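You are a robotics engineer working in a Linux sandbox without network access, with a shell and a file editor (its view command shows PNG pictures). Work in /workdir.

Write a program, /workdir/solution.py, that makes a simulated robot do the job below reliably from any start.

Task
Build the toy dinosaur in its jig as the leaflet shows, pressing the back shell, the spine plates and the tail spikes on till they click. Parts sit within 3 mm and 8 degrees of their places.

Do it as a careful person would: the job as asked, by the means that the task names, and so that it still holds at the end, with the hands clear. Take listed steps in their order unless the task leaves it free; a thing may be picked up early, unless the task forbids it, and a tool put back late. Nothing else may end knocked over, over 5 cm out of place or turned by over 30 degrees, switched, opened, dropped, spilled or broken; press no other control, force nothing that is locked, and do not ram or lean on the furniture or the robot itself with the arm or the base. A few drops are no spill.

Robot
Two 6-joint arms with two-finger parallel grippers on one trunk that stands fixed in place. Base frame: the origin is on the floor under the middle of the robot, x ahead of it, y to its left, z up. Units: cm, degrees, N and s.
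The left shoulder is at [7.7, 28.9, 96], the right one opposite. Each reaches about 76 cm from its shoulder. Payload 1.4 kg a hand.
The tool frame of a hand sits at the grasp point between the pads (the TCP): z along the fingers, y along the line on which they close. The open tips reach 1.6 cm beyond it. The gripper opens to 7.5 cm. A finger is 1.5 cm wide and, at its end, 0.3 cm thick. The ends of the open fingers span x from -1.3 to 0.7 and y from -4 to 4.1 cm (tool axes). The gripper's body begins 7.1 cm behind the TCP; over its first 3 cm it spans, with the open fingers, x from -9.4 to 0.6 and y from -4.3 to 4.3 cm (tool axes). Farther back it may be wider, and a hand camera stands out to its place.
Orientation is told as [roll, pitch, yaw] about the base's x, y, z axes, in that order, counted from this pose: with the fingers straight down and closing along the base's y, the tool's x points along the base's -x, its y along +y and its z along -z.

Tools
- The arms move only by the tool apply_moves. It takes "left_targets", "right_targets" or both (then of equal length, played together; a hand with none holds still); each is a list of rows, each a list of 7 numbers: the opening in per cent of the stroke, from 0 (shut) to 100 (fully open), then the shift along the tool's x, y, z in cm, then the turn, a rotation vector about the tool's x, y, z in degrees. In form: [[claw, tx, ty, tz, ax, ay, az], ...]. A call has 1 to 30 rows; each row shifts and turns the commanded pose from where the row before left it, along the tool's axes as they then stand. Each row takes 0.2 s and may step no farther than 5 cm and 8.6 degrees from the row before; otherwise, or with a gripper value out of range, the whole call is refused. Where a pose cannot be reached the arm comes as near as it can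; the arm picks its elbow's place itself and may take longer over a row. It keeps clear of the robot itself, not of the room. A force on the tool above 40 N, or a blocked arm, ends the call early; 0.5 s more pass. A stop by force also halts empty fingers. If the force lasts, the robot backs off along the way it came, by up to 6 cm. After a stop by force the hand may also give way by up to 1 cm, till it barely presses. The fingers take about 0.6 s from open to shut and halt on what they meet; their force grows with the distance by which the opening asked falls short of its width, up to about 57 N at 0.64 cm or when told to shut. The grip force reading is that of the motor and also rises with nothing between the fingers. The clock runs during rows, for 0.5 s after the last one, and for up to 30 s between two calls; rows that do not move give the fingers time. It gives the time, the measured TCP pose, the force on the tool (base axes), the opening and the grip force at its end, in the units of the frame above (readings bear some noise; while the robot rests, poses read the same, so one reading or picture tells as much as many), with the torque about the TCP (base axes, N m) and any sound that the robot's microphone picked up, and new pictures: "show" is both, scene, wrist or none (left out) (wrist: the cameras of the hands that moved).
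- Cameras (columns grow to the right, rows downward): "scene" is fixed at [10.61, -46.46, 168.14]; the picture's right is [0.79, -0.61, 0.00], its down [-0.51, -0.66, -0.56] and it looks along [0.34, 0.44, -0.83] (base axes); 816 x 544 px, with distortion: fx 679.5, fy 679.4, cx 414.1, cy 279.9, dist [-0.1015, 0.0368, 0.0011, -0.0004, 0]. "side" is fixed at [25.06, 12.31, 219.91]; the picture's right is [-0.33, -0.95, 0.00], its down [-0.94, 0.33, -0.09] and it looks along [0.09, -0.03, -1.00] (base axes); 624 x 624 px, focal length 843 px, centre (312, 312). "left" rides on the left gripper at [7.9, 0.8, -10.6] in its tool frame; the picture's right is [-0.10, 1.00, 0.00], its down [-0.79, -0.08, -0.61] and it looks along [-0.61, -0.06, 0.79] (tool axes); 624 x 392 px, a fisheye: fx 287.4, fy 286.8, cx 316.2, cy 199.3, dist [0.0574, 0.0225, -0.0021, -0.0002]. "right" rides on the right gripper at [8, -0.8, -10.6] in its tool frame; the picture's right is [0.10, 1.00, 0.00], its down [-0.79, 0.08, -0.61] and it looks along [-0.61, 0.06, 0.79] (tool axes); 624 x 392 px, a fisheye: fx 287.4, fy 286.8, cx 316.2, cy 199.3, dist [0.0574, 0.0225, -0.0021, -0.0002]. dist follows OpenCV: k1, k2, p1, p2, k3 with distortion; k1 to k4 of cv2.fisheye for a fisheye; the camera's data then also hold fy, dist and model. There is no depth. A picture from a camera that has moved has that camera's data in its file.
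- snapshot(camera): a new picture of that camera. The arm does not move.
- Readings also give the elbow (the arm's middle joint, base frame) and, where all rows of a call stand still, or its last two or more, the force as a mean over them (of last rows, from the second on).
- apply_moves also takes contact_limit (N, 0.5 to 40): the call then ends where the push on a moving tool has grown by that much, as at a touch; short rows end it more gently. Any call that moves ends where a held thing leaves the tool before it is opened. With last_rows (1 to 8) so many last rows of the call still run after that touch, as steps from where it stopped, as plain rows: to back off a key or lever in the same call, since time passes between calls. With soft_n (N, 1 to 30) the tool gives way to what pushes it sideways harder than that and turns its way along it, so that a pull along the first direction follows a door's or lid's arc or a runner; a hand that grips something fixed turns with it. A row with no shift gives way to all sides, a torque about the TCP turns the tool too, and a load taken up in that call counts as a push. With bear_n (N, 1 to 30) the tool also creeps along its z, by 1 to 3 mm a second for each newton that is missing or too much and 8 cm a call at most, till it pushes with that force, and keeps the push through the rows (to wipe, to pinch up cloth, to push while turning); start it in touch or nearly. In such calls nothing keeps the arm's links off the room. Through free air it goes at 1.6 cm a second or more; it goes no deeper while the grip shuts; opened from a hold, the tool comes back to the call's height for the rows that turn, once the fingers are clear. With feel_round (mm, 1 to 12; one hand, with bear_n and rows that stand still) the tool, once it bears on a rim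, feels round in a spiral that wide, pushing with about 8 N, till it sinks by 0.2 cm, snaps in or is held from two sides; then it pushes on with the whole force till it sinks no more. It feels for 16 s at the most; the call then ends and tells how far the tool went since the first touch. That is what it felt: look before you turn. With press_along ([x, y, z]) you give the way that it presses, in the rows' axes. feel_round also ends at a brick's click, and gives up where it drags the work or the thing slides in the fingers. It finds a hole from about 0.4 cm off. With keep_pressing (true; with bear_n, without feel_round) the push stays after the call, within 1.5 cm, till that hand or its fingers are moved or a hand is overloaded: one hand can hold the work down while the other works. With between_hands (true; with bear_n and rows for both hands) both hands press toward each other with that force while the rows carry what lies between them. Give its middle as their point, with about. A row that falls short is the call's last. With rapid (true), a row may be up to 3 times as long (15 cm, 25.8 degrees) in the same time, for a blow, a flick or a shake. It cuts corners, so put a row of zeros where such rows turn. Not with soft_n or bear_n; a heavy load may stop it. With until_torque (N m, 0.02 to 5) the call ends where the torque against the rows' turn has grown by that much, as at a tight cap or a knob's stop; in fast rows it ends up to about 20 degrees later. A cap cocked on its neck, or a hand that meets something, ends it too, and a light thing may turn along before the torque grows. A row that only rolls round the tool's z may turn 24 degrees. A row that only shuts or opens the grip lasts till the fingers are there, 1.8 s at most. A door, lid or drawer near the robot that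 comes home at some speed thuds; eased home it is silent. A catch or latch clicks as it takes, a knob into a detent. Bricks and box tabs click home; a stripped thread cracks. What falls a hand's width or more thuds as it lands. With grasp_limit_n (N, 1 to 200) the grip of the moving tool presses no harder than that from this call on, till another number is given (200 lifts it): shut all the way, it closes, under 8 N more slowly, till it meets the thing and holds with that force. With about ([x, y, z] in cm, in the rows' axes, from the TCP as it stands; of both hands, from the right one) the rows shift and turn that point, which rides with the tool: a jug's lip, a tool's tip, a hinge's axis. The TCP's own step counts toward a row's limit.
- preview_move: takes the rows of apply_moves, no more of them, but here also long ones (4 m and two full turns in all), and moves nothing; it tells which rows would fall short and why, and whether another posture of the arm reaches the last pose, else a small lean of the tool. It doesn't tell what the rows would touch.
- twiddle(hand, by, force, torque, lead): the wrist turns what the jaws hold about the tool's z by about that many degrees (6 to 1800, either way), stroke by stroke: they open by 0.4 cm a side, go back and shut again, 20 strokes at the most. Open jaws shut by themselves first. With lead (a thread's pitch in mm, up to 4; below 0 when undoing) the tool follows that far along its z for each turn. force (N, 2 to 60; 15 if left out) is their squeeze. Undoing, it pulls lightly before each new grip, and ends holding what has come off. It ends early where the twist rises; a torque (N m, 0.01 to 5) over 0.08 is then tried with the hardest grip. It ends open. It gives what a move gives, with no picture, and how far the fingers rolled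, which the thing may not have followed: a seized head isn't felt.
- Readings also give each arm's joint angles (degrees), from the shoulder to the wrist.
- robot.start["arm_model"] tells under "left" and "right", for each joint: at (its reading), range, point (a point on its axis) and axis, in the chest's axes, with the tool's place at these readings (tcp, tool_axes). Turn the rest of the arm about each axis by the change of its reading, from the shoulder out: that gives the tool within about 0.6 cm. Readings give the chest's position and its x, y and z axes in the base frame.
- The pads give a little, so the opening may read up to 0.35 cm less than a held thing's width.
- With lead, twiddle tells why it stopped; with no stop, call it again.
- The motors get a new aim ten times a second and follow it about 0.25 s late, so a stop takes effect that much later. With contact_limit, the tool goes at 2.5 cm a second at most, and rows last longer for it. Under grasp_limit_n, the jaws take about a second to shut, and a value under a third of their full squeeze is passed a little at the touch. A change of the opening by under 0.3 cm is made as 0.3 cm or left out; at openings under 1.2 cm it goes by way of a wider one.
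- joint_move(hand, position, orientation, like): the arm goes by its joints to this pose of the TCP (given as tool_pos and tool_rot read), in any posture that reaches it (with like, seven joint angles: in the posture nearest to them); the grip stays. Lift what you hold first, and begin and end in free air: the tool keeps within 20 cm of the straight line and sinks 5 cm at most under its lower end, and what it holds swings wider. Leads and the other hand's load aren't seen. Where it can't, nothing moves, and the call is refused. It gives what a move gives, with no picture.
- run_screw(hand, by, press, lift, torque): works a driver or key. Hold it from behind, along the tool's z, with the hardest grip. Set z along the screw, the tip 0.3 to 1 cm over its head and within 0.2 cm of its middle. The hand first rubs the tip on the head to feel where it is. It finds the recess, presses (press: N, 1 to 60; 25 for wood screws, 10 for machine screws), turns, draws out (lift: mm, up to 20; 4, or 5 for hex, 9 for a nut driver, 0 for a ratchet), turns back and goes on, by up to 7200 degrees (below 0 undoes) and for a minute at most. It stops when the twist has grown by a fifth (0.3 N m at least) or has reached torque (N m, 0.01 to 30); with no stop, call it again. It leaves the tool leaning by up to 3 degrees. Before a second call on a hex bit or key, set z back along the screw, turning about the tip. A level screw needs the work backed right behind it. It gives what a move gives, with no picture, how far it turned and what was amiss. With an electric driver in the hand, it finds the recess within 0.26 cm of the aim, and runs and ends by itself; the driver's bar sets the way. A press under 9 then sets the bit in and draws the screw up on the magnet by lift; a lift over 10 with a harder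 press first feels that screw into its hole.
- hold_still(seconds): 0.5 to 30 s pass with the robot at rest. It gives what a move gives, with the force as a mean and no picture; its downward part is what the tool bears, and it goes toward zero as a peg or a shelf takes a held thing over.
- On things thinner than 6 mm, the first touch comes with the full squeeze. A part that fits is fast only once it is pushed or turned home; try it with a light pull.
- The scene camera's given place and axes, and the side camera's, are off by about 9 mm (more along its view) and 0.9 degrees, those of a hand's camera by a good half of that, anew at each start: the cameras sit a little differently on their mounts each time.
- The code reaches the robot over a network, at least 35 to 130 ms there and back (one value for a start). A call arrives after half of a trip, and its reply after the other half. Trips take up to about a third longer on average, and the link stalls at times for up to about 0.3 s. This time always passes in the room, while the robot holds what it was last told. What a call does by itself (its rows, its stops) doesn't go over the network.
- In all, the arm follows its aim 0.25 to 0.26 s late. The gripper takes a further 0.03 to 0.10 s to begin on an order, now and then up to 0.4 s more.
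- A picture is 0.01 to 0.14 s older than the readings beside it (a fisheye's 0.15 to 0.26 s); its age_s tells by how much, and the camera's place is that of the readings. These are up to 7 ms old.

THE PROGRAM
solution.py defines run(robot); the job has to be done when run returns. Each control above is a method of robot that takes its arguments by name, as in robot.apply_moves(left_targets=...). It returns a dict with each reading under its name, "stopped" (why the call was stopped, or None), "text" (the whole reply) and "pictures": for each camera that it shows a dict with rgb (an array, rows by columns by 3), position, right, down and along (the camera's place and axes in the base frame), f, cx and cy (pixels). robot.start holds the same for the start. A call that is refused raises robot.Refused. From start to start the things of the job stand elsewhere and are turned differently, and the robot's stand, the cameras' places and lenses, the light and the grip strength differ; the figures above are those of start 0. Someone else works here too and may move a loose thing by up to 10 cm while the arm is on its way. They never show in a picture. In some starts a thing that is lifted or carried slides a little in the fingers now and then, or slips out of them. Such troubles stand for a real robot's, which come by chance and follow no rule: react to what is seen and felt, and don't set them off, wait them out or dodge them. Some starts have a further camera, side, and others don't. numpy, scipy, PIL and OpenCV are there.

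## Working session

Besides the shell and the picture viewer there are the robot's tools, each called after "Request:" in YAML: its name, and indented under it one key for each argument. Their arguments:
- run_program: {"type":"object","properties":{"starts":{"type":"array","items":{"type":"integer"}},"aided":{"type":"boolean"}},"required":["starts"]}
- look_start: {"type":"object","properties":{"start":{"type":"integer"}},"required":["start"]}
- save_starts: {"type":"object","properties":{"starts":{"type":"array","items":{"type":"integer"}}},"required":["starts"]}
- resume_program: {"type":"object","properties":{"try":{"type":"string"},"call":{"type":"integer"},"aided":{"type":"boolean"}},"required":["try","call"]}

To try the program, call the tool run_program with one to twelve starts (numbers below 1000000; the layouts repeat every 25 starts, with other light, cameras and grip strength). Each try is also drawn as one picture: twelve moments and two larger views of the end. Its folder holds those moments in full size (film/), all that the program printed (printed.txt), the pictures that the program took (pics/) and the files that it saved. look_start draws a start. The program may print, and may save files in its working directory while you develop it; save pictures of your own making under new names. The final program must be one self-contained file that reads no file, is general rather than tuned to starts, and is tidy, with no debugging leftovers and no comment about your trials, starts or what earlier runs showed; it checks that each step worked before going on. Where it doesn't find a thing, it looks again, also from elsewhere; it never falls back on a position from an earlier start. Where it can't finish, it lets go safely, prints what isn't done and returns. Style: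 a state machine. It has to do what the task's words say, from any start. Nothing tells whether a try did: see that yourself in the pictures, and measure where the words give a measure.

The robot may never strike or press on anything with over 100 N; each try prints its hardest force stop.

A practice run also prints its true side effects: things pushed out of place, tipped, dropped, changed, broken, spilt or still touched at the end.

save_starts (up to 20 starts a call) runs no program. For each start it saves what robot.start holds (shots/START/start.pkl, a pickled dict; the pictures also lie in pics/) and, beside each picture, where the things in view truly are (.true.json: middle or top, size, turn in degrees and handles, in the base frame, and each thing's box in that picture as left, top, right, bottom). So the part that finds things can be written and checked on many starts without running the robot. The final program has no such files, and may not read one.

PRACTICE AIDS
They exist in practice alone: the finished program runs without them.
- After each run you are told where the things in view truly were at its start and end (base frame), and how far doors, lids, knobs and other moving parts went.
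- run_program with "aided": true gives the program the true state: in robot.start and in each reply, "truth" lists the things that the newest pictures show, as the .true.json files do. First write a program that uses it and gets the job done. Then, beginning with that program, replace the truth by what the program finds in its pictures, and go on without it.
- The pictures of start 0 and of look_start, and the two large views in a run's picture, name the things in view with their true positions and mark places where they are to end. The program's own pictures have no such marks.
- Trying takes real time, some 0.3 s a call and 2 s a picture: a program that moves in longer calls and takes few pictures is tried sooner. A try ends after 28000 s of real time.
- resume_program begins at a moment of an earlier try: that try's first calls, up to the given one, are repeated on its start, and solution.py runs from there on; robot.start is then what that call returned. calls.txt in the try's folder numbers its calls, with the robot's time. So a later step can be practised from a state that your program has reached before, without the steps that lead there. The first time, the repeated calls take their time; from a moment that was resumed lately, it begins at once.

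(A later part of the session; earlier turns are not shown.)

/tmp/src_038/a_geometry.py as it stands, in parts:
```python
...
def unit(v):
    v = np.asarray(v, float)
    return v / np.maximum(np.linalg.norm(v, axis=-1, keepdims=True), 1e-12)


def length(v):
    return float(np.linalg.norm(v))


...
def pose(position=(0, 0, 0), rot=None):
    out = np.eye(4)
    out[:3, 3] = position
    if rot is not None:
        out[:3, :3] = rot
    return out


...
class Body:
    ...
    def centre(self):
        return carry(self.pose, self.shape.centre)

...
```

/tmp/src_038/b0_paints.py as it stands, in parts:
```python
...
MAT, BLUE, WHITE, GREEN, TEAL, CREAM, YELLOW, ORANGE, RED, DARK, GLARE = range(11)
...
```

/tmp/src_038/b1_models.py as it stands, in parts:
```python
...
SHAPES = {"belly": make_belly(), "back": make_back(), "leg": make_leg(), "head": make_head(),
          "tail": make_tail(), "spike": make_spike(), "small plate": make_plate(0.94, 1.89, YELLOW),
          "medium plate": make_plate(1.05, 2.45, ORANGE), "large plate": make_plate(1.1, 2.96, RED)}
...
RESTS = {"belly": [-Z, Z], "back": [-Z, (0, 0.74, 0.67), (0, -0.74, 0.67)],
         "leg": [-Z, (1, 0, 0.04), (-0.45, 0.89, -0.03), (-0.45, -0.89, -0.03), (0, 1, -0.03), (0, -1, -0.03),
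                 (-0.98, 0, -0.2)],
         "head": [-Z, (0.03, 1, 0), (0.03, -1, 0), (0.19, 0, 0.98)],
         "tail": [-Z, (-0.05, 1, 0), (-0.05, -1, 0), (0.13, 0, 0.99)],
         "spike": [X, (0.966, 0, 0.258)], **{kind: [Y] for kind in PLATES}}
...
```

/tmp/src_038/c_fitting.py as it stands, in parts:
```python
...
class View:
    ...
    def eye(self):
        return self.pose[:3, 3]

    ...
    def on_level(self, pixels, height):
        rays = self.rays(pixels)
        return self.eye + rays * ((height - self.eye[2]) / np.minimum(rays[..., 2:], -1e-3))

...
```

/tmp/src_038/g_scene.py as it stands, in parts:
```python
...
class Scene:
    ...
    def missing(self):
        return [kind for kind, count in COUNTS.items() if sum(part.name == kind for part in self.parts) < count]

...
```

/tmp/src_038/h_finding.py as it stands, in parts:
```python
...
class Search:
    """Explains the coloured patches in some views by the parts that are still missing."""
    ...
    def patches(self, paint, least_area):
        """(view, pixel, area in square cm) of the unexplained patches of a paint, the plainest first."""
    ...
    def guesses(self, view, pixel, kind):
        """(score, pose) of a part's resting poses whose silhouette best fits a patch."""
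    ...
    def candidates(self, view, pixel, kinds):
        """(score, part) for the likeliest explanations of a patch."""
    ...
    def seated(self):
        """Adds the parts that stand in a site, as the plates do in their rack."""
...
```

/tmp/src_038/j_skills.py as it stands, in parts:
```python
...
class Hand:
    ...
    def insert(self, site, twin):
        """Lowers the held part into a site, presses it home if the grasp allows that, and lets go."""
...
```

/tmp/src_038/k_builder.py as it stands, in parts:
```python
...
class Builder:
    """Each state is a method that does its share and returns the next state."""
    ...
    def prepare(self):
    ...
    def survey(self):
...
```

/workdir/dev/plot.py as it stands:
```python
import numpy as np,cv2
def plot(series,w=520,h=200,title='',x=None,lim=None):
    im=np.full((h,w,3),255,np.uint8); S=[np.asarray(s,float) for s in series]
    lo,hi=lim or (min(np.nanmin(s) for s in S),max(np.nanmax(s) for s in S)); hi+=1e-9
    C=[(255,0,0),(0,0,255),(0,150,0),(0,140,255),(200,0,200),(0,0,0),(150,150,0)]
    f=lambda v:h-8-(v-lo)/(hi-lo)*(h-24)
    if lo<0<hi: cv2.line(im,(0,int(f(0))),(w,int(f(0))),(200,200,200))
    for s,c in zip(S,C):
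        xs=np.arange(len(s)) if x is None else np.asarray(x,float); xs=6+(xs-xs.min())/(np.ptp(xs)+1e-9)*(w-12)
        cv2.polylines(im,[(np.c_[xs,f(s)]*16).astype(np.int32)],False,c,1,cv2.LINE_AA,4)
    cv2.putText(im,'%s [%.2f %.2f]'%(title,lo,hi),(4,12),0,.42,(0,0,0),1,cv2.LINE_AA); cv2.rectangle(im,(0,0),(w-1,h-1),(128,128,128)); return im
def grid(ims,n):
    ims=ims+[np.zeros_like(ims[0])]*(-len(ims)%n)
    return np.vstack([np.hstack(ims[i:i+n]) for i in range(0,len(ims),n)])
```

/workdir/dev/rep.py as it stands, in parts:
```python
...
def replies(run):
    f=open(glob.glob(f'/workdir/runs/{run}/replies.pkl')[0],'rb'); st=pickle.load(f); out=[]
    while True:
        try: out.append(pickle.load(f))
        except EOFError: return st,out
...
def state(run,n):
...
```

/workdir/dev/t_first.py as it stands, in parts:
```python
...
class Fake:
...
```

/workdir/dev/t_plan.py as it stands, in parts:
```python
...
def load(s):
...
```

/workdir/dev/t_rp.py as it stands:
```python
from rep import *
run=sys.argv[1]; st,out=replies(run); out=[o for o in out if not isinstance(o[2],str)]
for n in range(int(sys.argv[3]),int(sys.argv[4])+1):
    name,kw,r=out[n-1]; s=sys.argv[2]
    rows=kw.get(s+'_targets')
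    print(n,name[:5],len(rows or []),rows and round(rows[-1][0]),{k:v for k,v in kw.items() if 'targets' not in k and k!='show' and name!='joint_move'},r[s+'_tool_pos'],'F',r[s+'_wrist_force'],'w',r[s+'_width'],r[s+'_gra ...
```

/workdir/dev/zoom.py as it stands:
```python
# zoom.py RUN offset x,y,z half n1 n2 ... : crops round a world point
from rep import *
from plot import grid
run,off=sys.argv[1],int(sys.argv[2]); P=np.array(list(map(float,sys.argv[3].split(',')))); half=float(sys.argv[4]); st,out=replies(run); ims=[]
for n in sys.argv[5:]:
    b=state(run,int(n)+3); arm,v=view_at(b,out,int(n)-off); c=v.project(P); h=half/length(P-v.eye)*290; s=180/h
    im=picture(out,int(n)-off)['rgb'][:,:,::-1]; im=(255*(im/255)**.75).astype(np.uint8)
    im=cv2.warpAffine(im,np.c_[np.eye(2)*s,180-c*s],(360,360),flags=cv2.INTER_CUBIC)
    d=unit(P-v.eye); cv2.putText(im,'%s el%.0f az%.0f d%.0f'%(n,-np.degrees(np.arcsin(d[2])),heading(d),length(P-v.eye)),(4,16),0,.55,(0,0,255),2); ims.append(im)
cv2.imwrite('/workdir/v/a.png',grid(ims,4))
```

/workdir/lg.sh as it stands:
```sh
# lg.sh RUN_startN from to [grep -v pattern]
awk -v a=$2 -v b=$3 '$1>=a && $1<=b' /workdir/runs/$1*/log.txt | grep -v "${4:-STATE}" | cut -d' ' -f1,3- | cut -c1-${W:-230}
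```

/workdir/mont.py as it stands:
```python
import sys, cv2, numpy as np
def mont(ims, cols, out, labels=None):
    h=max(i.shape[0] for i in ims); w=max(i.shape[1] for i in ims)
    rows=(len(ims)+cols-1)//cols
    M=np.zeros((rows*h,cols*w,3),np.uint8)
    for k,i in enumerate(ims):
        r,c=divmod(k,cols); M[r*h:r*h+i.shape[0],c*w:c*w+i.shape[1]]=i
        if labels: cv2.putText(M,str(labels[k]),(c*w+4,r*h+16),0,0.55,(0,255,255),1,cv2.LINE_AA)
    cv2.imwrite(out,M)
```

```bash
cd /workdir/dev && python3 t_rp.py 038_start48 right 1257 1273 | cut -c1-110; cd ..; W=200 bash lg.sh 038_start48 1240 1300 | grep "look\|seat\|lifted\|EXAM" | head -12;  W=200 bash lg.sh 038_start48 520 562 | grep -v "STATE\|lower"
```

```text
1257 apply 1 0 {} [40.99, 12.64, 83.06] F [1.1, 2.5, 1.1] w 0.4 53.9  
1258 apply 1 0 {} [40.91, 12.59, 82.79] F [5.1, 4.4, 2.6] w 0.4 53.7  
1259 apply 1 0 {} [40.92, 12.64, 82.74] F [1.2, 1.5, 0.1] w 0.4 54.3  
1260 apply 1 0 {} [41.03, 12.56, 82.71] F [-4.5, -5.4, 1.0] w 0.4 54.2  
1261 apply 1 0 {} [41.05, 12.55, 82.71] F [0.8, 1.1, 3.5] w 0.4 53.6  
1262 apply 1 0 {} [41.02, 12.59, 82.72] F [0.1, 0.3, 2.6] w 0.4 54.5  
1263 apply 2 0 {} [41.1, 12.53, 82.65] F [-6.7, -6.0, 1.2] w 0.4 54.3  
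1264 apply 2 0 {} [41.17, 12.49, 82.62] F [-2.4, -2.7, 2.7] w 0.4 54.2  
1265 apply 2 0 {} [41.23, 12.47, 82.66] F [-1.9, 0.1, 2.2] w 0.4 54.0  
1266 apply 2 0 {} [41.18, 12.52, 82.6] F [-7.0, -7.4, 2.8] w 0.4 54.2  
1267 apply 2 0 {} [41.21, 12.55, 82.59] F [-4.8, -4.5, 1.8] w 0.4 54.4  
1268 apply 2 0 {} [41.32, 12.62, 82.53] F [-5.1, -4.7, 2.0] w 0.4 54.2  
1269 apply 2 0 {} [41.41, 12.47, 82.5] F [-0.7, -1.3, 2.7] w 0.4 53.6  
1270 apply 2 0 {} [41.65, 12.46, 82.1] F [-4.0, -3.6, 4.0] w 0.4 54.0  
1271 apply 2 0 {} [42.04, 12.2, 80.99] F [2.0, 2.5, 1.8] w 0.4 53.9  
1272 apply 1 0 {} [42.22, 12.17, 80.93] F [-8.3, -7.7, -0.8] w 0.4 54.1  
1273 apply 1 0 {} [42.25, 12.17, 80.96] F [-4.7, -5.0, -0.8] w 0.4 53.9  
1242  look#1242 0.77 [-0.4 1.0 0.1|0.1 0.0 0.0] | head 0.82 [-0.9 3.2 0.0|-0.7 -4.8 1.2] | belly 0.64 [0.1 0.1 0.1|-0.6 0.1 -0.3]
1244  look#1244 0.74 [-0.4 -0.7 -0.9|-0.1 -0.0 0.0]
1245  look#1245 0.86 [-0.1 -0.0 0.1|-0.0 -0.0 0.0]
1246   EXAMINE 2 0.67 [0.5 -0.2 -0.2|0.4 0.4 -0.2] [0.67 0.67 0.64 0.66 0.67 0.65 0.67 0.67 0.63]
1252  look#1252 0.69 [0.4 -0.0 -0.6|-0.1 -0.1 -0.1] | head 0.76 [0.4 -0.4 0.0|0.9 7.3 1.0] | belly 0.54 [0.1 1.6 0.1|1.3 -0.2 0.1]
1273  look#1273 0.70 [1.2 -0.2 -0.0|0.0 -0.1 -0.1] | head 0.32 [0.0 0.0 0.0|0.0 0.0 0.0] | belly 0.63 [-1.3 -2.8 0.1|0.1 1.5 0.6]
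1273   seat [14.3 -5.9 -11.0|-1.0 -2.3 -1.0] axes [-0.  1.  0.]
1276  look#1276 0.72 [-0.1 -0.1 -0.7|-0.1 0.0 -0.0] | head 0.27 [0.0 0.0 0.0|0.0 0.0 0.0] | belly 0.61 [1.0 -0.5 -0.0|-0.7 -1.4 -0.3]
1276   lifted? 0.27 0.10 [2.1 2.7 17.5|-7.2 -1.2 -2.2]
1278  look#1278 0.72 [-0.2 0.4 0.7|0.1 0.1 0.1] | head 0.43 [0.5 1.0 -0.0|1.1 2.9 3.2] | belly 0.62 [0.3 1.4 -0.3|0.8 -0.2 -0.3]
1284  look#1284 0.73 [-0.2 0.8 0.1|0.0 -0.1 0.0] | head 0.57 [-0.3 -2.0 -0.0|-0.7 -0.6 0.4] | belly 0.63 [-0.2 -1.6 0.3|-0.7 0.3 0.1]
1297  look#1297 0.71 [-0.0 0.7 -0.0|0.0 -0.1 0.0] | head 0.61 [0.3 -3.6 -0.0|0.5 0.8 -6.8] | belly 0.64 [0.1 1.0 0.1|0.4 -0.1 -0.2]
521  look#521 0.82 [-0.6 -0.1 0.8|-0.0 -0.1 -0.1] | tail 0.75 [-1.5 0.9 1.9|1.4 -0.2 1.6]
526   at grasp [0.1 0.4 0.2|-2.7 -1.8 0.1]
527   width 2.31 of 2.3009603071999476 force 13.9
528  look#528 0.79 [0.4 -0.1 0.4|0.1 -0.1 0.0] | tail 0.73 [-1.2 0.7 0.0|-0.1 0.1 1.7]
528   grasp [0.0 1.9 -0.9|-3.1 -1.0 1.4] 
535  look#535 0.79 [0.6 0.1 -0.2|0.2 -0.2 -0.1]
550   down [-2.7 1.2 -1.8|1.4 0.1 0.6]
552   ! apply_moves None thud 
561  look#561 0.68 [-0.2 -0.1 -0.5|-0.0 -0.1 -0.0]
561 found [] missing ['tail']
```

```bash
cd /workdir; W=200 bash lg.sh 038_start48 400 760 | grep "PLAN\|MISHAP\|GONE\|found\|!\|INSPECT"; python3 dev/bt.py 038_start48 380 620 all | grep -i "tail" | awk 'NR%3==1' | cut -c1-170 | head -14
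```

```text
435 PLAN head left cost 0.0 from [-13.2 -12.2   1.3] to head [0. 0. 0.]  [[0.0, -1.0, 0.0], [0.0, 0.0, -1.0], [3.0, 0.0, 2.28]]
466 MISHAP the head has slid in the fingers
472 REPLAN cost 0.2 to head [0. 0. 0.]
507 PLAN tail right cost 61.9 from [ -9.  -27.7   0.6] to None [-11.   -3.5  10.8] rough [[0.0, -1.0, 0.04], [0.83, 0.03, 0.56], [0.13, -0.02, 0.83]]
552   ! apply_moves None thud 
561 found [] missing ['tail']
564 found [('tail', array([-7. , -5. ,  1.7]), np.float64(0.92))] missing []
564 PLAN tail left cost 10.9 from [-7.  -5.   1.7] to None [-10.5 -25.7   0. ] rough [[-0.0, -1.0, -0.06], [-0.05, 0.06, -1.0], [10.67, -0.07, 2.18]]
610 found [] missing ['tail']
613 found [('tail', array([-10.5, -19.8,   1.3]), np.float64(0.93))] missing []
613 PLAN tail right cost 0.1 from [-10.5 -19.8   1.3] to tail [0. 0. 0.]  [[0.0, -1.0, 0.0], [0.13, 0.0, -0.99], [2.97, 0.0, 2.08]]
680 INSPECT leg [0.7  0.64] [0.9 1.5 0.2|0.4 -1.6 0.4] leg [0.66] [0.3 1.1 -0.1|-1.2 0.4 1.5] leg [0.63] [1.1 0.9 0.1|0.0 -3.0 0.0] leg [0.84 0.85] [0.6 1.9 -0.1|2.2 -1.3 -1.6] head [0.82 0.69] [0.1 1
680 PLAN back shell left cost 1.7 from [13.3 22.5  2.2] to back shell [0. 0. 0.]  [[0.0, 1.0, 0.0], [0.0, 0.0, -1.0], [-0.1, 0.0, 1.88]]
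507 PLAN tail right cost 61.9 from -> None [-11.   -3.5  10.8]  [[0.0, -1.0, 0.04], [0.83, 0.03, 0.56], [0.13, -0.02, 0.83]]
```

```bash
cd /workdir/dev; cat > /tmp/t.py <<'E'
import sys; sys.path.insert(0,'/workdir/dev')
from rep import *
b=state('038_start48',507); sc=b.scene
p=[p for p in sc.parts if p.name=='tail'][0]
print(p.pose.round(2), p.lies_flat, p.quality, p.shape.bounds, p.shape.centre)
st,out=replies('038_start48')
for n in (507,511,521):
    for k in range(n-4,n+1):
        t=out[k-1][2].get('truth') if not isinstance(out[k-1][2],str) else None
        if t: print(k,[x for x in t if 'tail' in str(x.get('name'))])
E
python3 /tmp/t.py | cut -c1-420; grep -n "tail" ../runs/038_start48/log.txt | head -8 | cut -c1-200; python3 zoom.py 038_start48 0 -9,-27.7,0.6 9 511 521 528
```

```text
[[  0.59   0.8   -0.1  -12.29]
 [  0.8   -0.6   -0.06 -32.2 ]
 [ -0.1   -0.04  -0.99   2.44]
 [  0.     0.     0.     1.  ]] False 0.0 [[-0.72  -1.595  0.   ]
 [12.19   1.595  2.6  ]] [5.735 0.    1.3  ]
503 [{'name': 'dinosaur tail', 'centre': [32.0, -23.0, 74.1], 'size': [12.9, 3.2, 2.6], 'yaw': 54.0, 'tilt': 0, 'foot_top_z': [72.8, 75.4]}]
504 [{'name': 'dinosaur tail', 'centre': [32.0, -23.0, 74.1], 'size': [12.9, 3.2, 2.6], 'yaw': 54.0, 'tilt': 0, 'foot_top_z': [72.8, 75.4]}]
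505 [{'name': 'dinosaur tail', 'centre': [32.0, -23.0, 74.1], 'size': [12.9, 3.2, 2.6], 'yaw': 54.0, 'tilt': 0, 'foot_top_z': [72.8, 75.4]}]
506 [{'name': 'dinosaur tail', 'centre': [32.0, -23.0, 74.1], 'size': [12.9, 3.2, 2.6], 'yaw': 54.0, 'tilt': 0, 'foot_top_z': [72.8, 75.4]}]
507 [{'name': 'dinosaur tail', 'centre': [32.0, -23.0, 74.1], 'size': [12.9, 3.2, 2.6], 'yaw': 54.0, 'tilt': 0, 'foot_top_z': [72.8, 75.4]}]
507 [{'name': 'dinosaur tail', 'centre': [32.0, -23.0, 74.1], 'size': [12.9, 3.2, 2.6], 'yaw': 54.0, 'tilt': 0, 'foot_top_z': [72.8, 75.4]}]
508 [{'name': 'dinosaur tail', 'centre': [32.0, -23.0, 74.1], 'size': [12.9, 3.2, 2.6], 'yaw': 54.0, 'tilt': 0, 'foot_top_z': [72.8, 75.4]}]
509 [{'name': 'dinosaur tail', 'centre': [32.0, -23.0, 74.1], 'size': [12.9, 3.2, 2.6], 'yaw': 54.0, 'tilt': 0, 'foot_top_z': [72.8, 75.4]}]
510 [{'name': 'dinosaur tail', 'centre': [32.0, -23.0, 74.1], 'size': [12.9, 3.2, 2.6], 'yaw': 54.0, 'tilt': 0, 'foot_top_z': [72.8, 75.4]}]
511 [{'name': 'dinosaur tail', 'centre': [32.0, -23.0, 74.1], 'size': [12.9, 3.2, 2.6], 'yaw': 54.0, 'tilt': 0, 'foot_top_z': [72.8, 75.4]}]
517 [{'name': 'dinosaur tail', 'centre': [32.0, -23.0, 74.1], 'size': [12.9, 3.2, 2.6], 'yaw': 54.0, 'tilt': 0, 'foot_top_z': [72.8, 75.4]}]
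518 [{'name': 'dinosaur tail', 'centre': [32.0, -23.0, 74.1], 'size': [12.9, 3.2, 2.6], 'yaw': 54.0, 'tilt': 0, 'foot_top_z': [72.8, 75.4]}]
519 [{'name': 'dinosaur tail', 'centre': [32.0, -23.0, 74.1], 'size': [12.9, 3.2, 2.6], 'yaw': 54.0, 'tilt': 0, 'foot_top_z': [72.8, 75.4]}]
520 [{'name': 'dinosaur tail', 'centre': [32.0, -23.0, 74.1], 'size': [12.9, 3.2, 2.6], 'yaw': 54.0, 'tilt': 0, 'foot_top_z': [72.8, 75.4]}]
521 [{'name': 'dinosaur tail', 'centre': [32.0, -23.0, 74.1], 'size': [12.9, 3.2, 2.6], 'yaw': 54.0, 'tilt': 0, 'foot_top_z': [72.8, 75.4]}]
169:507 600s PLAN tail right cost 61.9 from [ -9.  -27.7   0.6] to None [-11.   -3.5  10.8] rough [[0.0, -1.0, 0.04], [0.83, 0.03, 0.56], [0.13, -0.02, 0.83]]
171:511 636s  look#511 0.75 [0.7 0.0 0.8|0.1 0.0 -0.0] | tail 0.69 [0.7 -0.2 0.9|-1.7 -2.6 0.3]
172:521 645s  look#521 0.82 [-0.6 -0.1 0.8|-0.0 -0.1 -0.1] | tail 0.75 [-1.5 0.9 1.9|1.4 -0.2 1.6]
176:528 652s  look#528 0.79 [0.4 -0.1 0.4|0.1 -0.1 0.0] | tail 0.73 [-1.2 0.7 0.0|-0.1 0.1 1.7]
185:561 692s found [] missing ['tail']
187:564 696s found [('tail', array([-7. , -5. ,  1.7]), np.float64(0.92))] missing []
189:564 696s PLAN tail left cost 10.9 from [-7.  -5.   1.7] to None [-10.5 -25.7   0. ] rough [[-0.0, -1.0, -0.06], [-0.05, 0.06, -1.0], [10.67, -0.07, 2.18]]
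191:567 732s  look#567 0.73 [-0.3 0.2 -0.9|0.1 -0.0 0.0] | tail 0.76 [0.5 -1.2 -1.6|-0.4 -0.4 -0.2]
```

```bash
cd /workdir/dev; cat > /tmp/t.py <<'E'
import sys; sys.path.insert(0,'/workdir/dev')
from rep import *
import glob,os
for r in sorted(glob.glob('/workdir/runs/03[489]_start*')):
    run=os.path.basename(r)
    f=open(r+'/states.pkl','rb'); n=pickle.load(f)[0]
    b=state(run,n); sc=b.scene; s=''
    for p in sc.parts:
        if p.name in('tail','head','belly','back'):
            k=int(np.argmin([(p.pose[:3,:3]@unit(d))[2] for d in RESTS[p.name]]))
            riv=max([x[1] for x in p.rivals],default=0)
            s+=' %s%s %.2f/%.2f'%(p.name,'' if k==0 else '[%d]'%k,p.score,riv)
    print(run[2:],s)
E
python3 /tmp/t.py; sed -n '/^def make_tail/,/^def make_spike/p' ../src/b1_models.py | head -24; sed -n '/^def support/,/^def pan_onto/p' ../src/c_fitting.py | head -30
```

```text
4_start35  head 0.89/0.60 tail 0.80/0.73 back 0.77/0.41 belly 0.82/0.66
4_start36  tail 0.81/0.77 head 0.86/0.69 back 0.90/0.71 belly 0.79/0.75
4_start37  tail 0.88/0.82 head 0.82/0.51 back 0.91/0.55 belly 0.84/0.61
4_start38  head 0.83/0.64 tail 0.71/0.63 back 0.66/0.46 belly 0.74/0.68
4_start39  head 0.95/0.83 back 0.90/0.66 belly 0.88/0.78 tail 0.75/0.70
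4_start40  head 0.49/0.42
4_start41  tail 0.88/0.76 head 0.84/0.59 back 0.93/0.65 belly 0.88/0.67
4_start42  head 0.86/0.68 back 0.80/0.45 belly 0.86/0.57 tail 0.55/0.50
4_start43  tail 0.85/0.83 head 0.93/0.81 back 0.91/0.65 belly 0.59/0.30
4_start44  head 0.82/0.74 back 0.91/0.74 belly 0.84/0.64 tail 0.61/0.58
4_start45  head 0.90/0.74 tail 0.80/0.77 back 0.86/0.55 belly 0.77/0.57
4_start47  tail 0.87/0.83 head[1] 0.82/0.61 back 0.87/0.34 belly 0.75/0.65
8_start48  head 0.95/0.81 tail[3] 0.81/0.40 back 0.88/0.22 belly 0.79/0.52
8_start49  head 0.94/0.79 tail 0.90/0.71 back 0.87/0.73 belly 0.72/0.52
8_start50  tail 0.83/0.76 back 0.81/0.43 belly 0.92/0.80 head 0.71/0.47
8_start51  head 0.90/0.76 back 0.87/0.65 belly 0.77/0.63 tail 0.64/0.61
8_start52  tail 0.88/0.82 head 0.91/0.64 belly 0.83/0.56 back 0.57/0.38
8_start53  tail 0.94/0.93 head 0.79/0.65 belly 0.83/0.63 back 0.73/0.53
8_start54  head 0.84/0.63 tail 0.90/0.67 back 0.86/0.20 belly 0.78/0.58
8_start55  tail 0.90/0.85 back 0.91/0.41 belly 0.86/0.71 head 0.67/0.47
8_start56  tail 0.81/0.39 head 0.78/0.54 back 0.85/0.67 belly 0.60/0.49
8_start57  tail 0.78/0.53 head 0.84/0.67 back 0.84/0.28 belly 0.88/0.67
8_start58  head 0.85/0.68 tail 0.88/0.79 back 0.80/0.52 belly 0.75/0.50
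8_start59  head 0.76/0.53 tail 0.75/0.68 back 0.82/0.70 belly 0.78/0.47
9_start35  head 0.88/0.59 tail 0.79/0.73 back 0.77/0.45 belly 0.81/0.60
9_start50  tail 0.81/0.53 back 0.81/0.47 belly 0.93/0.80 head 0.72/0.49
9_start52  tail 0.87/0.82 head 0.93/0.64 belly 0.83/0.56 back 0.54/0.38
9_start58  head 0.84/0.68 tail 0.88/0.79 back 0.79/0.44 belly 0.74/0.50
def make_tail():
    """The origin lies under the face that carries the stud; x points to the club."""
    rings = [section(*s, 20) for s in (
        (0, 1.185, 0, 2.59, 2.85), (3.23, 1.005, 0.03, 2.14, 2.85), (6.21, 0.825, 0.04, 1.57, 2.85),
        (7.27, 1.595, 0, 1.45, 4.8), (11.22, 1.595, 0, 1.47, 4.8), (12.07, 0.7, 0.37, 1.13, 4.8),
        (12.19, 0.25, 0.51, 0.93, 4.8))]
    return Shape([(np.vstack(rings[a:b]), GREEN) for a, b in ((0, 3), (2, 4), (3, 7))]
                 + stud(1.05, 0.45, 0.52, 0.775, 0.2) + [boss(*s, GREEN) for s in TAIL_SLOTS],
                 [slot(*s) for s in TAIL_SLOTS] + [(circle(hole, 0.225), Z) for hole in CLUB_HOLES])


def make_plate(half_width, height, paint):
    """The origin is the middle of the shoulder over the tab; x runs along the plate."""
    edge = [(0.7, 0.15, 0), (half_width, 0.15, 0.466 * height), (0.16, 0.15, height)]
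    face = [(0.64, 0.25, 0.06), (half_width - 0.08, 0.25, 0.466 * height), (0.11, 0.25, height - 0.08)]
    return Shape([(np.vstack(mirrored(edge + face)), paint), (box(-0.4, 0.4, -0.15, 0.15, -0.7, 0.1), paint)])


def make_spike():
def support(outlines, body=None):
    """The share of the expected contour that the pictures bear out."""
    chosen = [o for o in outlines if body is None or o.body is body]
    weights = np.array([o.spacing * o.view.trust for o in chosen])
    return weights @ [o.support.sum() for o in chosen] / max(weights @ [len(o) for o in chosen], 20)


def least_support(outlines):
    """The support of the edges that fix the level direction in which a fit is borne out least."""
    normals = np.vstack([np.zeros((0, 2)), *(unit(o.equations(0.8)[1][:, :2]) * np.sqrt(o.spacing) for o in outlines)])
    borne = normals.T * np.concatenate([[], *(o.support for o in outlines)]) @ normals
    return np.linalg.eigvals(np.linalg.solve(normals.T @ normals + 10 * np.eye(2), borne)).real.min()


def pan_onto(view, bodies, scene, reach):
```

```bash
cd /workdir/dev; cat t_first.py | head -40; cat lib.py | head -30; sed -n '/^class Part/,/^class View/p' ../src/b1_models.py ../src/c_fitting.py | head -60
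```

```text
from rep import *
from plot import grid
class Fake:
    Refused=RuntimeError
    def __init__(s,run,most=24):
        f=open(f'/workdir/runs/{run}/replies.pkl','rb'); s.start=pickle.load(f); s.out=[pickle.load(f) for _ in range(most)]; s.n=0
        for p in s.start['pictures'].values():
            if p['rgb'].ndim<3: p['rgb']=cv2.imdecode(p['rgb'],1)
    def next(s,**k):
        r=dict(s.out[s.n][2]); s.n+=1
        r['pictures']={c:dict(p,rgb=cv2.imdecode(p['rgb'],1)) for c,p in r['pictures'].items()}
        return r
    apply_moves=joint_move=next
if __name__=='__main__':
  ims=[]
  for run in sys.argv[1:]:
    R=Fake(run); b=Builder(R)
    print(run,'jig',-b.arms[0].calibration.base[:3,3], 'true',[np.round(np.array(t['centre'])+[-10.5,30.75,0],1)[:2] for t in R.start['truth'] if 'large' in t['name']])
    for arm in b.arms:
        arm.balance = neutral_balance(R.start["pictures"][arm.side]["rgb"]); arm.resync(); m=arm.mount; arm.calibrate_mount(); arm.grip(STROKE)
        for k in range(2):
            v=arm.view(); p0=v.pose; B=b.scene.bodies()
            def pic():
                os_=[o for o in (Outline(v,x,B) for x in b.scene.bench) if len(o)]
                for o in os_: o.search(4); o.equations(1.5)
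                ims.append(draw(v,os_,1,(0,0,624,392)))
            if k==0: pic()
            q=b.scene.locate(v,B)
            if k==0: pic(); print(arm.side,'mount',show(twist_between(m,arm.mount)),'q %.2f'%q,show(twist_between(p0,v.pose,v.pivot)))
  cv2.imwrite('/workdir/v/a.png',grid(ims[:4],2))
import sys,glob,pickle,os,json,time
sys.path.insert(0,'/workdir')
os.environ.setdefault('OMP_NUM_THREADS','1'); os.environ.setdefault('OPENBLAS_NUM_THREADS','1')
for _f in sorted(glob.glob('/workdir/src/*.py')): exec(compile(open(_f).read(),_f,'exec'))
from mont import mont
np.set_printoptions(precision=3,suppress=True,linewidth=170)
def campose(p):
    u,_,v=np.linalg.svd(np.array([p['right'],p['down'],p['along']]).T); return pose(p['position'],u@v)
def greyworld(rgb):
    c=chroma(rgb[::3,::3].astype(float)).reshape(-1,2); b=rgb[::3,::3].mean(2).ravel()
    c=c[(b>90)&(b<235)]; m=np.zeros(2)
    for r in (.2,.12,.07,.05):
        k=np.linalg.norm(c-m,axis=1)<r
        if k.sum()>50: m=np.median(c[k],0)
    return m
def draw(view,outlines,scale=3,box=None,found=False,gamma=.8):
    if box is None:
        P=np.vstack([view.project(carry(o.body.pose,o.points)) for o in outlines]); box=np.r_[P.min(0)-8,P.max(0)+8]
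    x0,y0,x1,y1=np.clip(box,0,[624,392,624,392]).astype(int)
    im=(255*np.clip(view.image[y0:y1,x0:x1,::-1]/255,0,1)**gamma).astype(np.uint8)
    if scale>20: scale=scale/max(im.shape[:2])
    im=cv2.resize(im,None,fx=scale,fy=scale,interpolation=cv2.INTER_CUBIC)
    for o in outlines:
        for p,s in zip(view.project(carry(o.body.pose,o.points)),o.support):
            q=((p-[x0,y0]+.5)*scale-.5)*16
            cv2.circle(im,(int(q[0]),int(q[1])),14,(255,255,0) if s>.3 else (0,0,255),-1,cv2.LINE_AA,4)
    return im
def note(*w): pass
def pictures(): return 0
def show(t): return '[%s|%s]' % (' '.join('%.1f' % (10 * v) for v in t[:3]), ' '.join('%.1f' % v for v in t[3:]))
class Part(Body):
    """A piece of the toy. It lies loose, is held, or sits in a site."""

    def __init__(self, kind, frame):
        self.site = None
        super().__init__(SHAPES[kind], frame, kind)
        self.paint = self.shape.paints[0]
        self.lies_flat = False
        self.quality = 0.0

    @property
    def fixed(self):
        return self.site is not None and self.site.done

    @property
    def root(self):
        return self.site.host.part.root if self.fixed and self.site.snaps else self

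    @property
    def pose(self):
        return self.own_pose if self.root is self else self.site.pose

    @pose.setter
    def pose(self, frame):
        self.own_pose = frame

    def move_to(self, frame, site=None, home=False):
        if self.site is not None:
            self.site.part, self.site.done = None, False
        self.pose, self.site, self.lies_flat = frame, site, False
        if site is not None:
            site.part, site.done = self, home


# ---------------------------------------------------------------- pictures and fitting

LENS_CIRCLE = 345
EDGE_SWELL = np.array([0.3, 0.5])
MODEL_ERROR = 0.02


class View:
```

```bash
cd /workdir/dev; cat > t_sv.py <<'E'
from t_first import *
def belief(*a): pass
import lib; lib.belief=belief; lib.checkpoint=belief
class Stop(Exception): pass
def survey_views(run):
    path=f'/tmp/sv_{run}.pkl'
    class P(pickle.Pickler):
        def persistent_id(s,o):
            if isinstance(o,Shape):
                for k,v in SHAPES.items():
                    if v is o: return k
    class L(pickle.Unpickler):
        def persistent_load(s,p): return SHAPES[p]
    if not os.path.exists(path):
        f=open(f'/workdir/runs/{run}/states.pkl','rb'); n=pickle.load(f)[0]
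        R=Fake(run,n); b=Builder(R); b.prepare(); keep=lib.Search.__init__
        def grab(s,scene,views):
            with open(path,'wb') as f: P(f).dump((scene,views,[t for o in R.out for t in o[2].get('truth',[])],b.arms[0].calibration.base))
            raise Stop
        lib.Search.__init__=grab
        try: b.survey()
        except Stop: pass
        lib.Search.__init__=keep
    return L(open(path,'rb')).load()
if __name__=='__main__':
  for run in sys.argv[1:]:
    t=time.time(); sc,views,truth,base=survey_views(run); t1=time.time()
    Search(sc,views).run(); s=''
    for p in sc.parts:
        if p.name in('tail','head','belly','back','leg'):
            k=int(np.argmin([(p.pose[:3,:3]@unit(d))[2] for d in RESTS[p.name]]))
            s+=' %s%s %.2f/%.2f'%(p.name,'' if k==0 else '[%d]'%k,p.score,max([x[1] for x in p.rivals],default=0))
    print(run[2:],s,sc.missing(),sum(p.site is not None for p in sc.parts),'%.0fs'%(time.time()-t1),flush=True)
E
time python3 t_sv.py 038_start48
cat > /tmp/t.py <<'E'
import sys; sys.path.insert(0,'/workdir/dev')
from t_sv import *
sc,views,truth,base=survey_views('038_start48')
S=Search(sc,views); S.seated()
for view,pixel,area in S.patches(GREEN,0.4):
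    w=view.on_level(pixel,1)
    if length(w[:2]-[-9,-27.7])<6:
        g=S.guesses(view,pixel,'tail')
        print(w.round(1),area,view.eye.round(0),[round(max(s for s,f in g[24*k:24*k+24]),2) for k in range(4)],[(p.name,int(np.argmin([(p.pose[:3,:3]@unit(d))[2] for d in RESTS[p.name]])),round(s,2),p.centre.round(1).tolist()) for s,p in S.candidates(view,pixel,['tail','head','belly'])])
E
python3 /tmp/t.py
```

```text
8_start48  leg 0.90/0.48 leg 0.88/0.49 leg 0.94/0.54 head 0.95/0.81 tail[3] 0.81/0.40 leg 0.96/0.65 back 0.88/0.22 belly 0.79/0.52 [] 8 12s
[ -8.9 -27.6   1. ] 28.435559741812245 [-13. -37.  28.] [np.float32(0.6), np.float32(0.66), np.float32(0.57), np.float32(0.62)] [('head', 2, np.float64(0.19), [-8.5, -26.4, 1.1]), ('tail', 1, np.float64(0.4), [-8.8, -28.1, 0.9]), ('head', 1, np.float64(0.21), [-7.7, -26.2, 1.1]), ('tail', 3, np.float64(0.81), [-9.0, -27.7, 0.6]), ('tail', 0, np.float64(0.87), [-9.0, -27.7, 1.3]), ('head', 3, np.float64(0.25), [-8.8, -27.0, 0.9]), ('head', 0, np.float64(0.21), [-8.5, -26.5, 1.3]), ('tail', 2, np.float64(0.4), [-9.5, -27.7, 0.8])]
[ -8.1 -26.4   1. ] 29.43186664486959 [-14. -20.  27.] [np.float32(0.53), np.float32(0.57), np.float32(0.54), np.float32(0.52)] [('head', 1, np.float64(0.23), [-7.6, -26.2, 1.1]), ('head', 2, np.float64(0.21), [-8.2, -26.0, 1.1]), ('head', 3, np.float64(0.2), [-8.0, -25.9, 0.8]), ('head', 0, np.float64(0.16), [-7.9, -26.3, 1.3]), ('head', 3, np.float64(0.29), [-8.4, -27.3, 0.7]), ('head', 0, np.float64(0.16), [-7.8, -26.2, 1.3]), ('tail', 1, np.float64(0.4), [-8.8, -28.1, 0.9]), ('head', 1, np.float64(0.12), [-7.7, -26.4, 1.0])]
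[ -9.2 -28.1   1. ] 33.46427926115206 [-15. -54.  33.] [np.float32(0.63), np.float32(0.68), np.float32(0.59), np.float32(0.7)] [('head', 2, np.float64(0.2), [-8.8, -26.8, 1.1]), ('tail', 3, np.float64(0.81), [-9.0, -27.7, 0.6]), ('head', 3, np.float64(0.33), [-10.4, -29.5, 1.1]), ('head', 3, np.float64(0.3), [-9.2, -27.7, 0.9]), ('head', 1, np.float64(0.31), [-10.5, -29.4, 1.1]), ('tail', 1, np.float64(0.4), [-8.8, -28.2, 0.9]), ('head', 1, np.float64(0.29), [-10.1, -29.3, 0.9]), ('head', 0, np.float64(0.43), [-10.4, -29.5, 1.3])]
real	0m15.637s
user	0m15.572s
sys	0m0.136s
```

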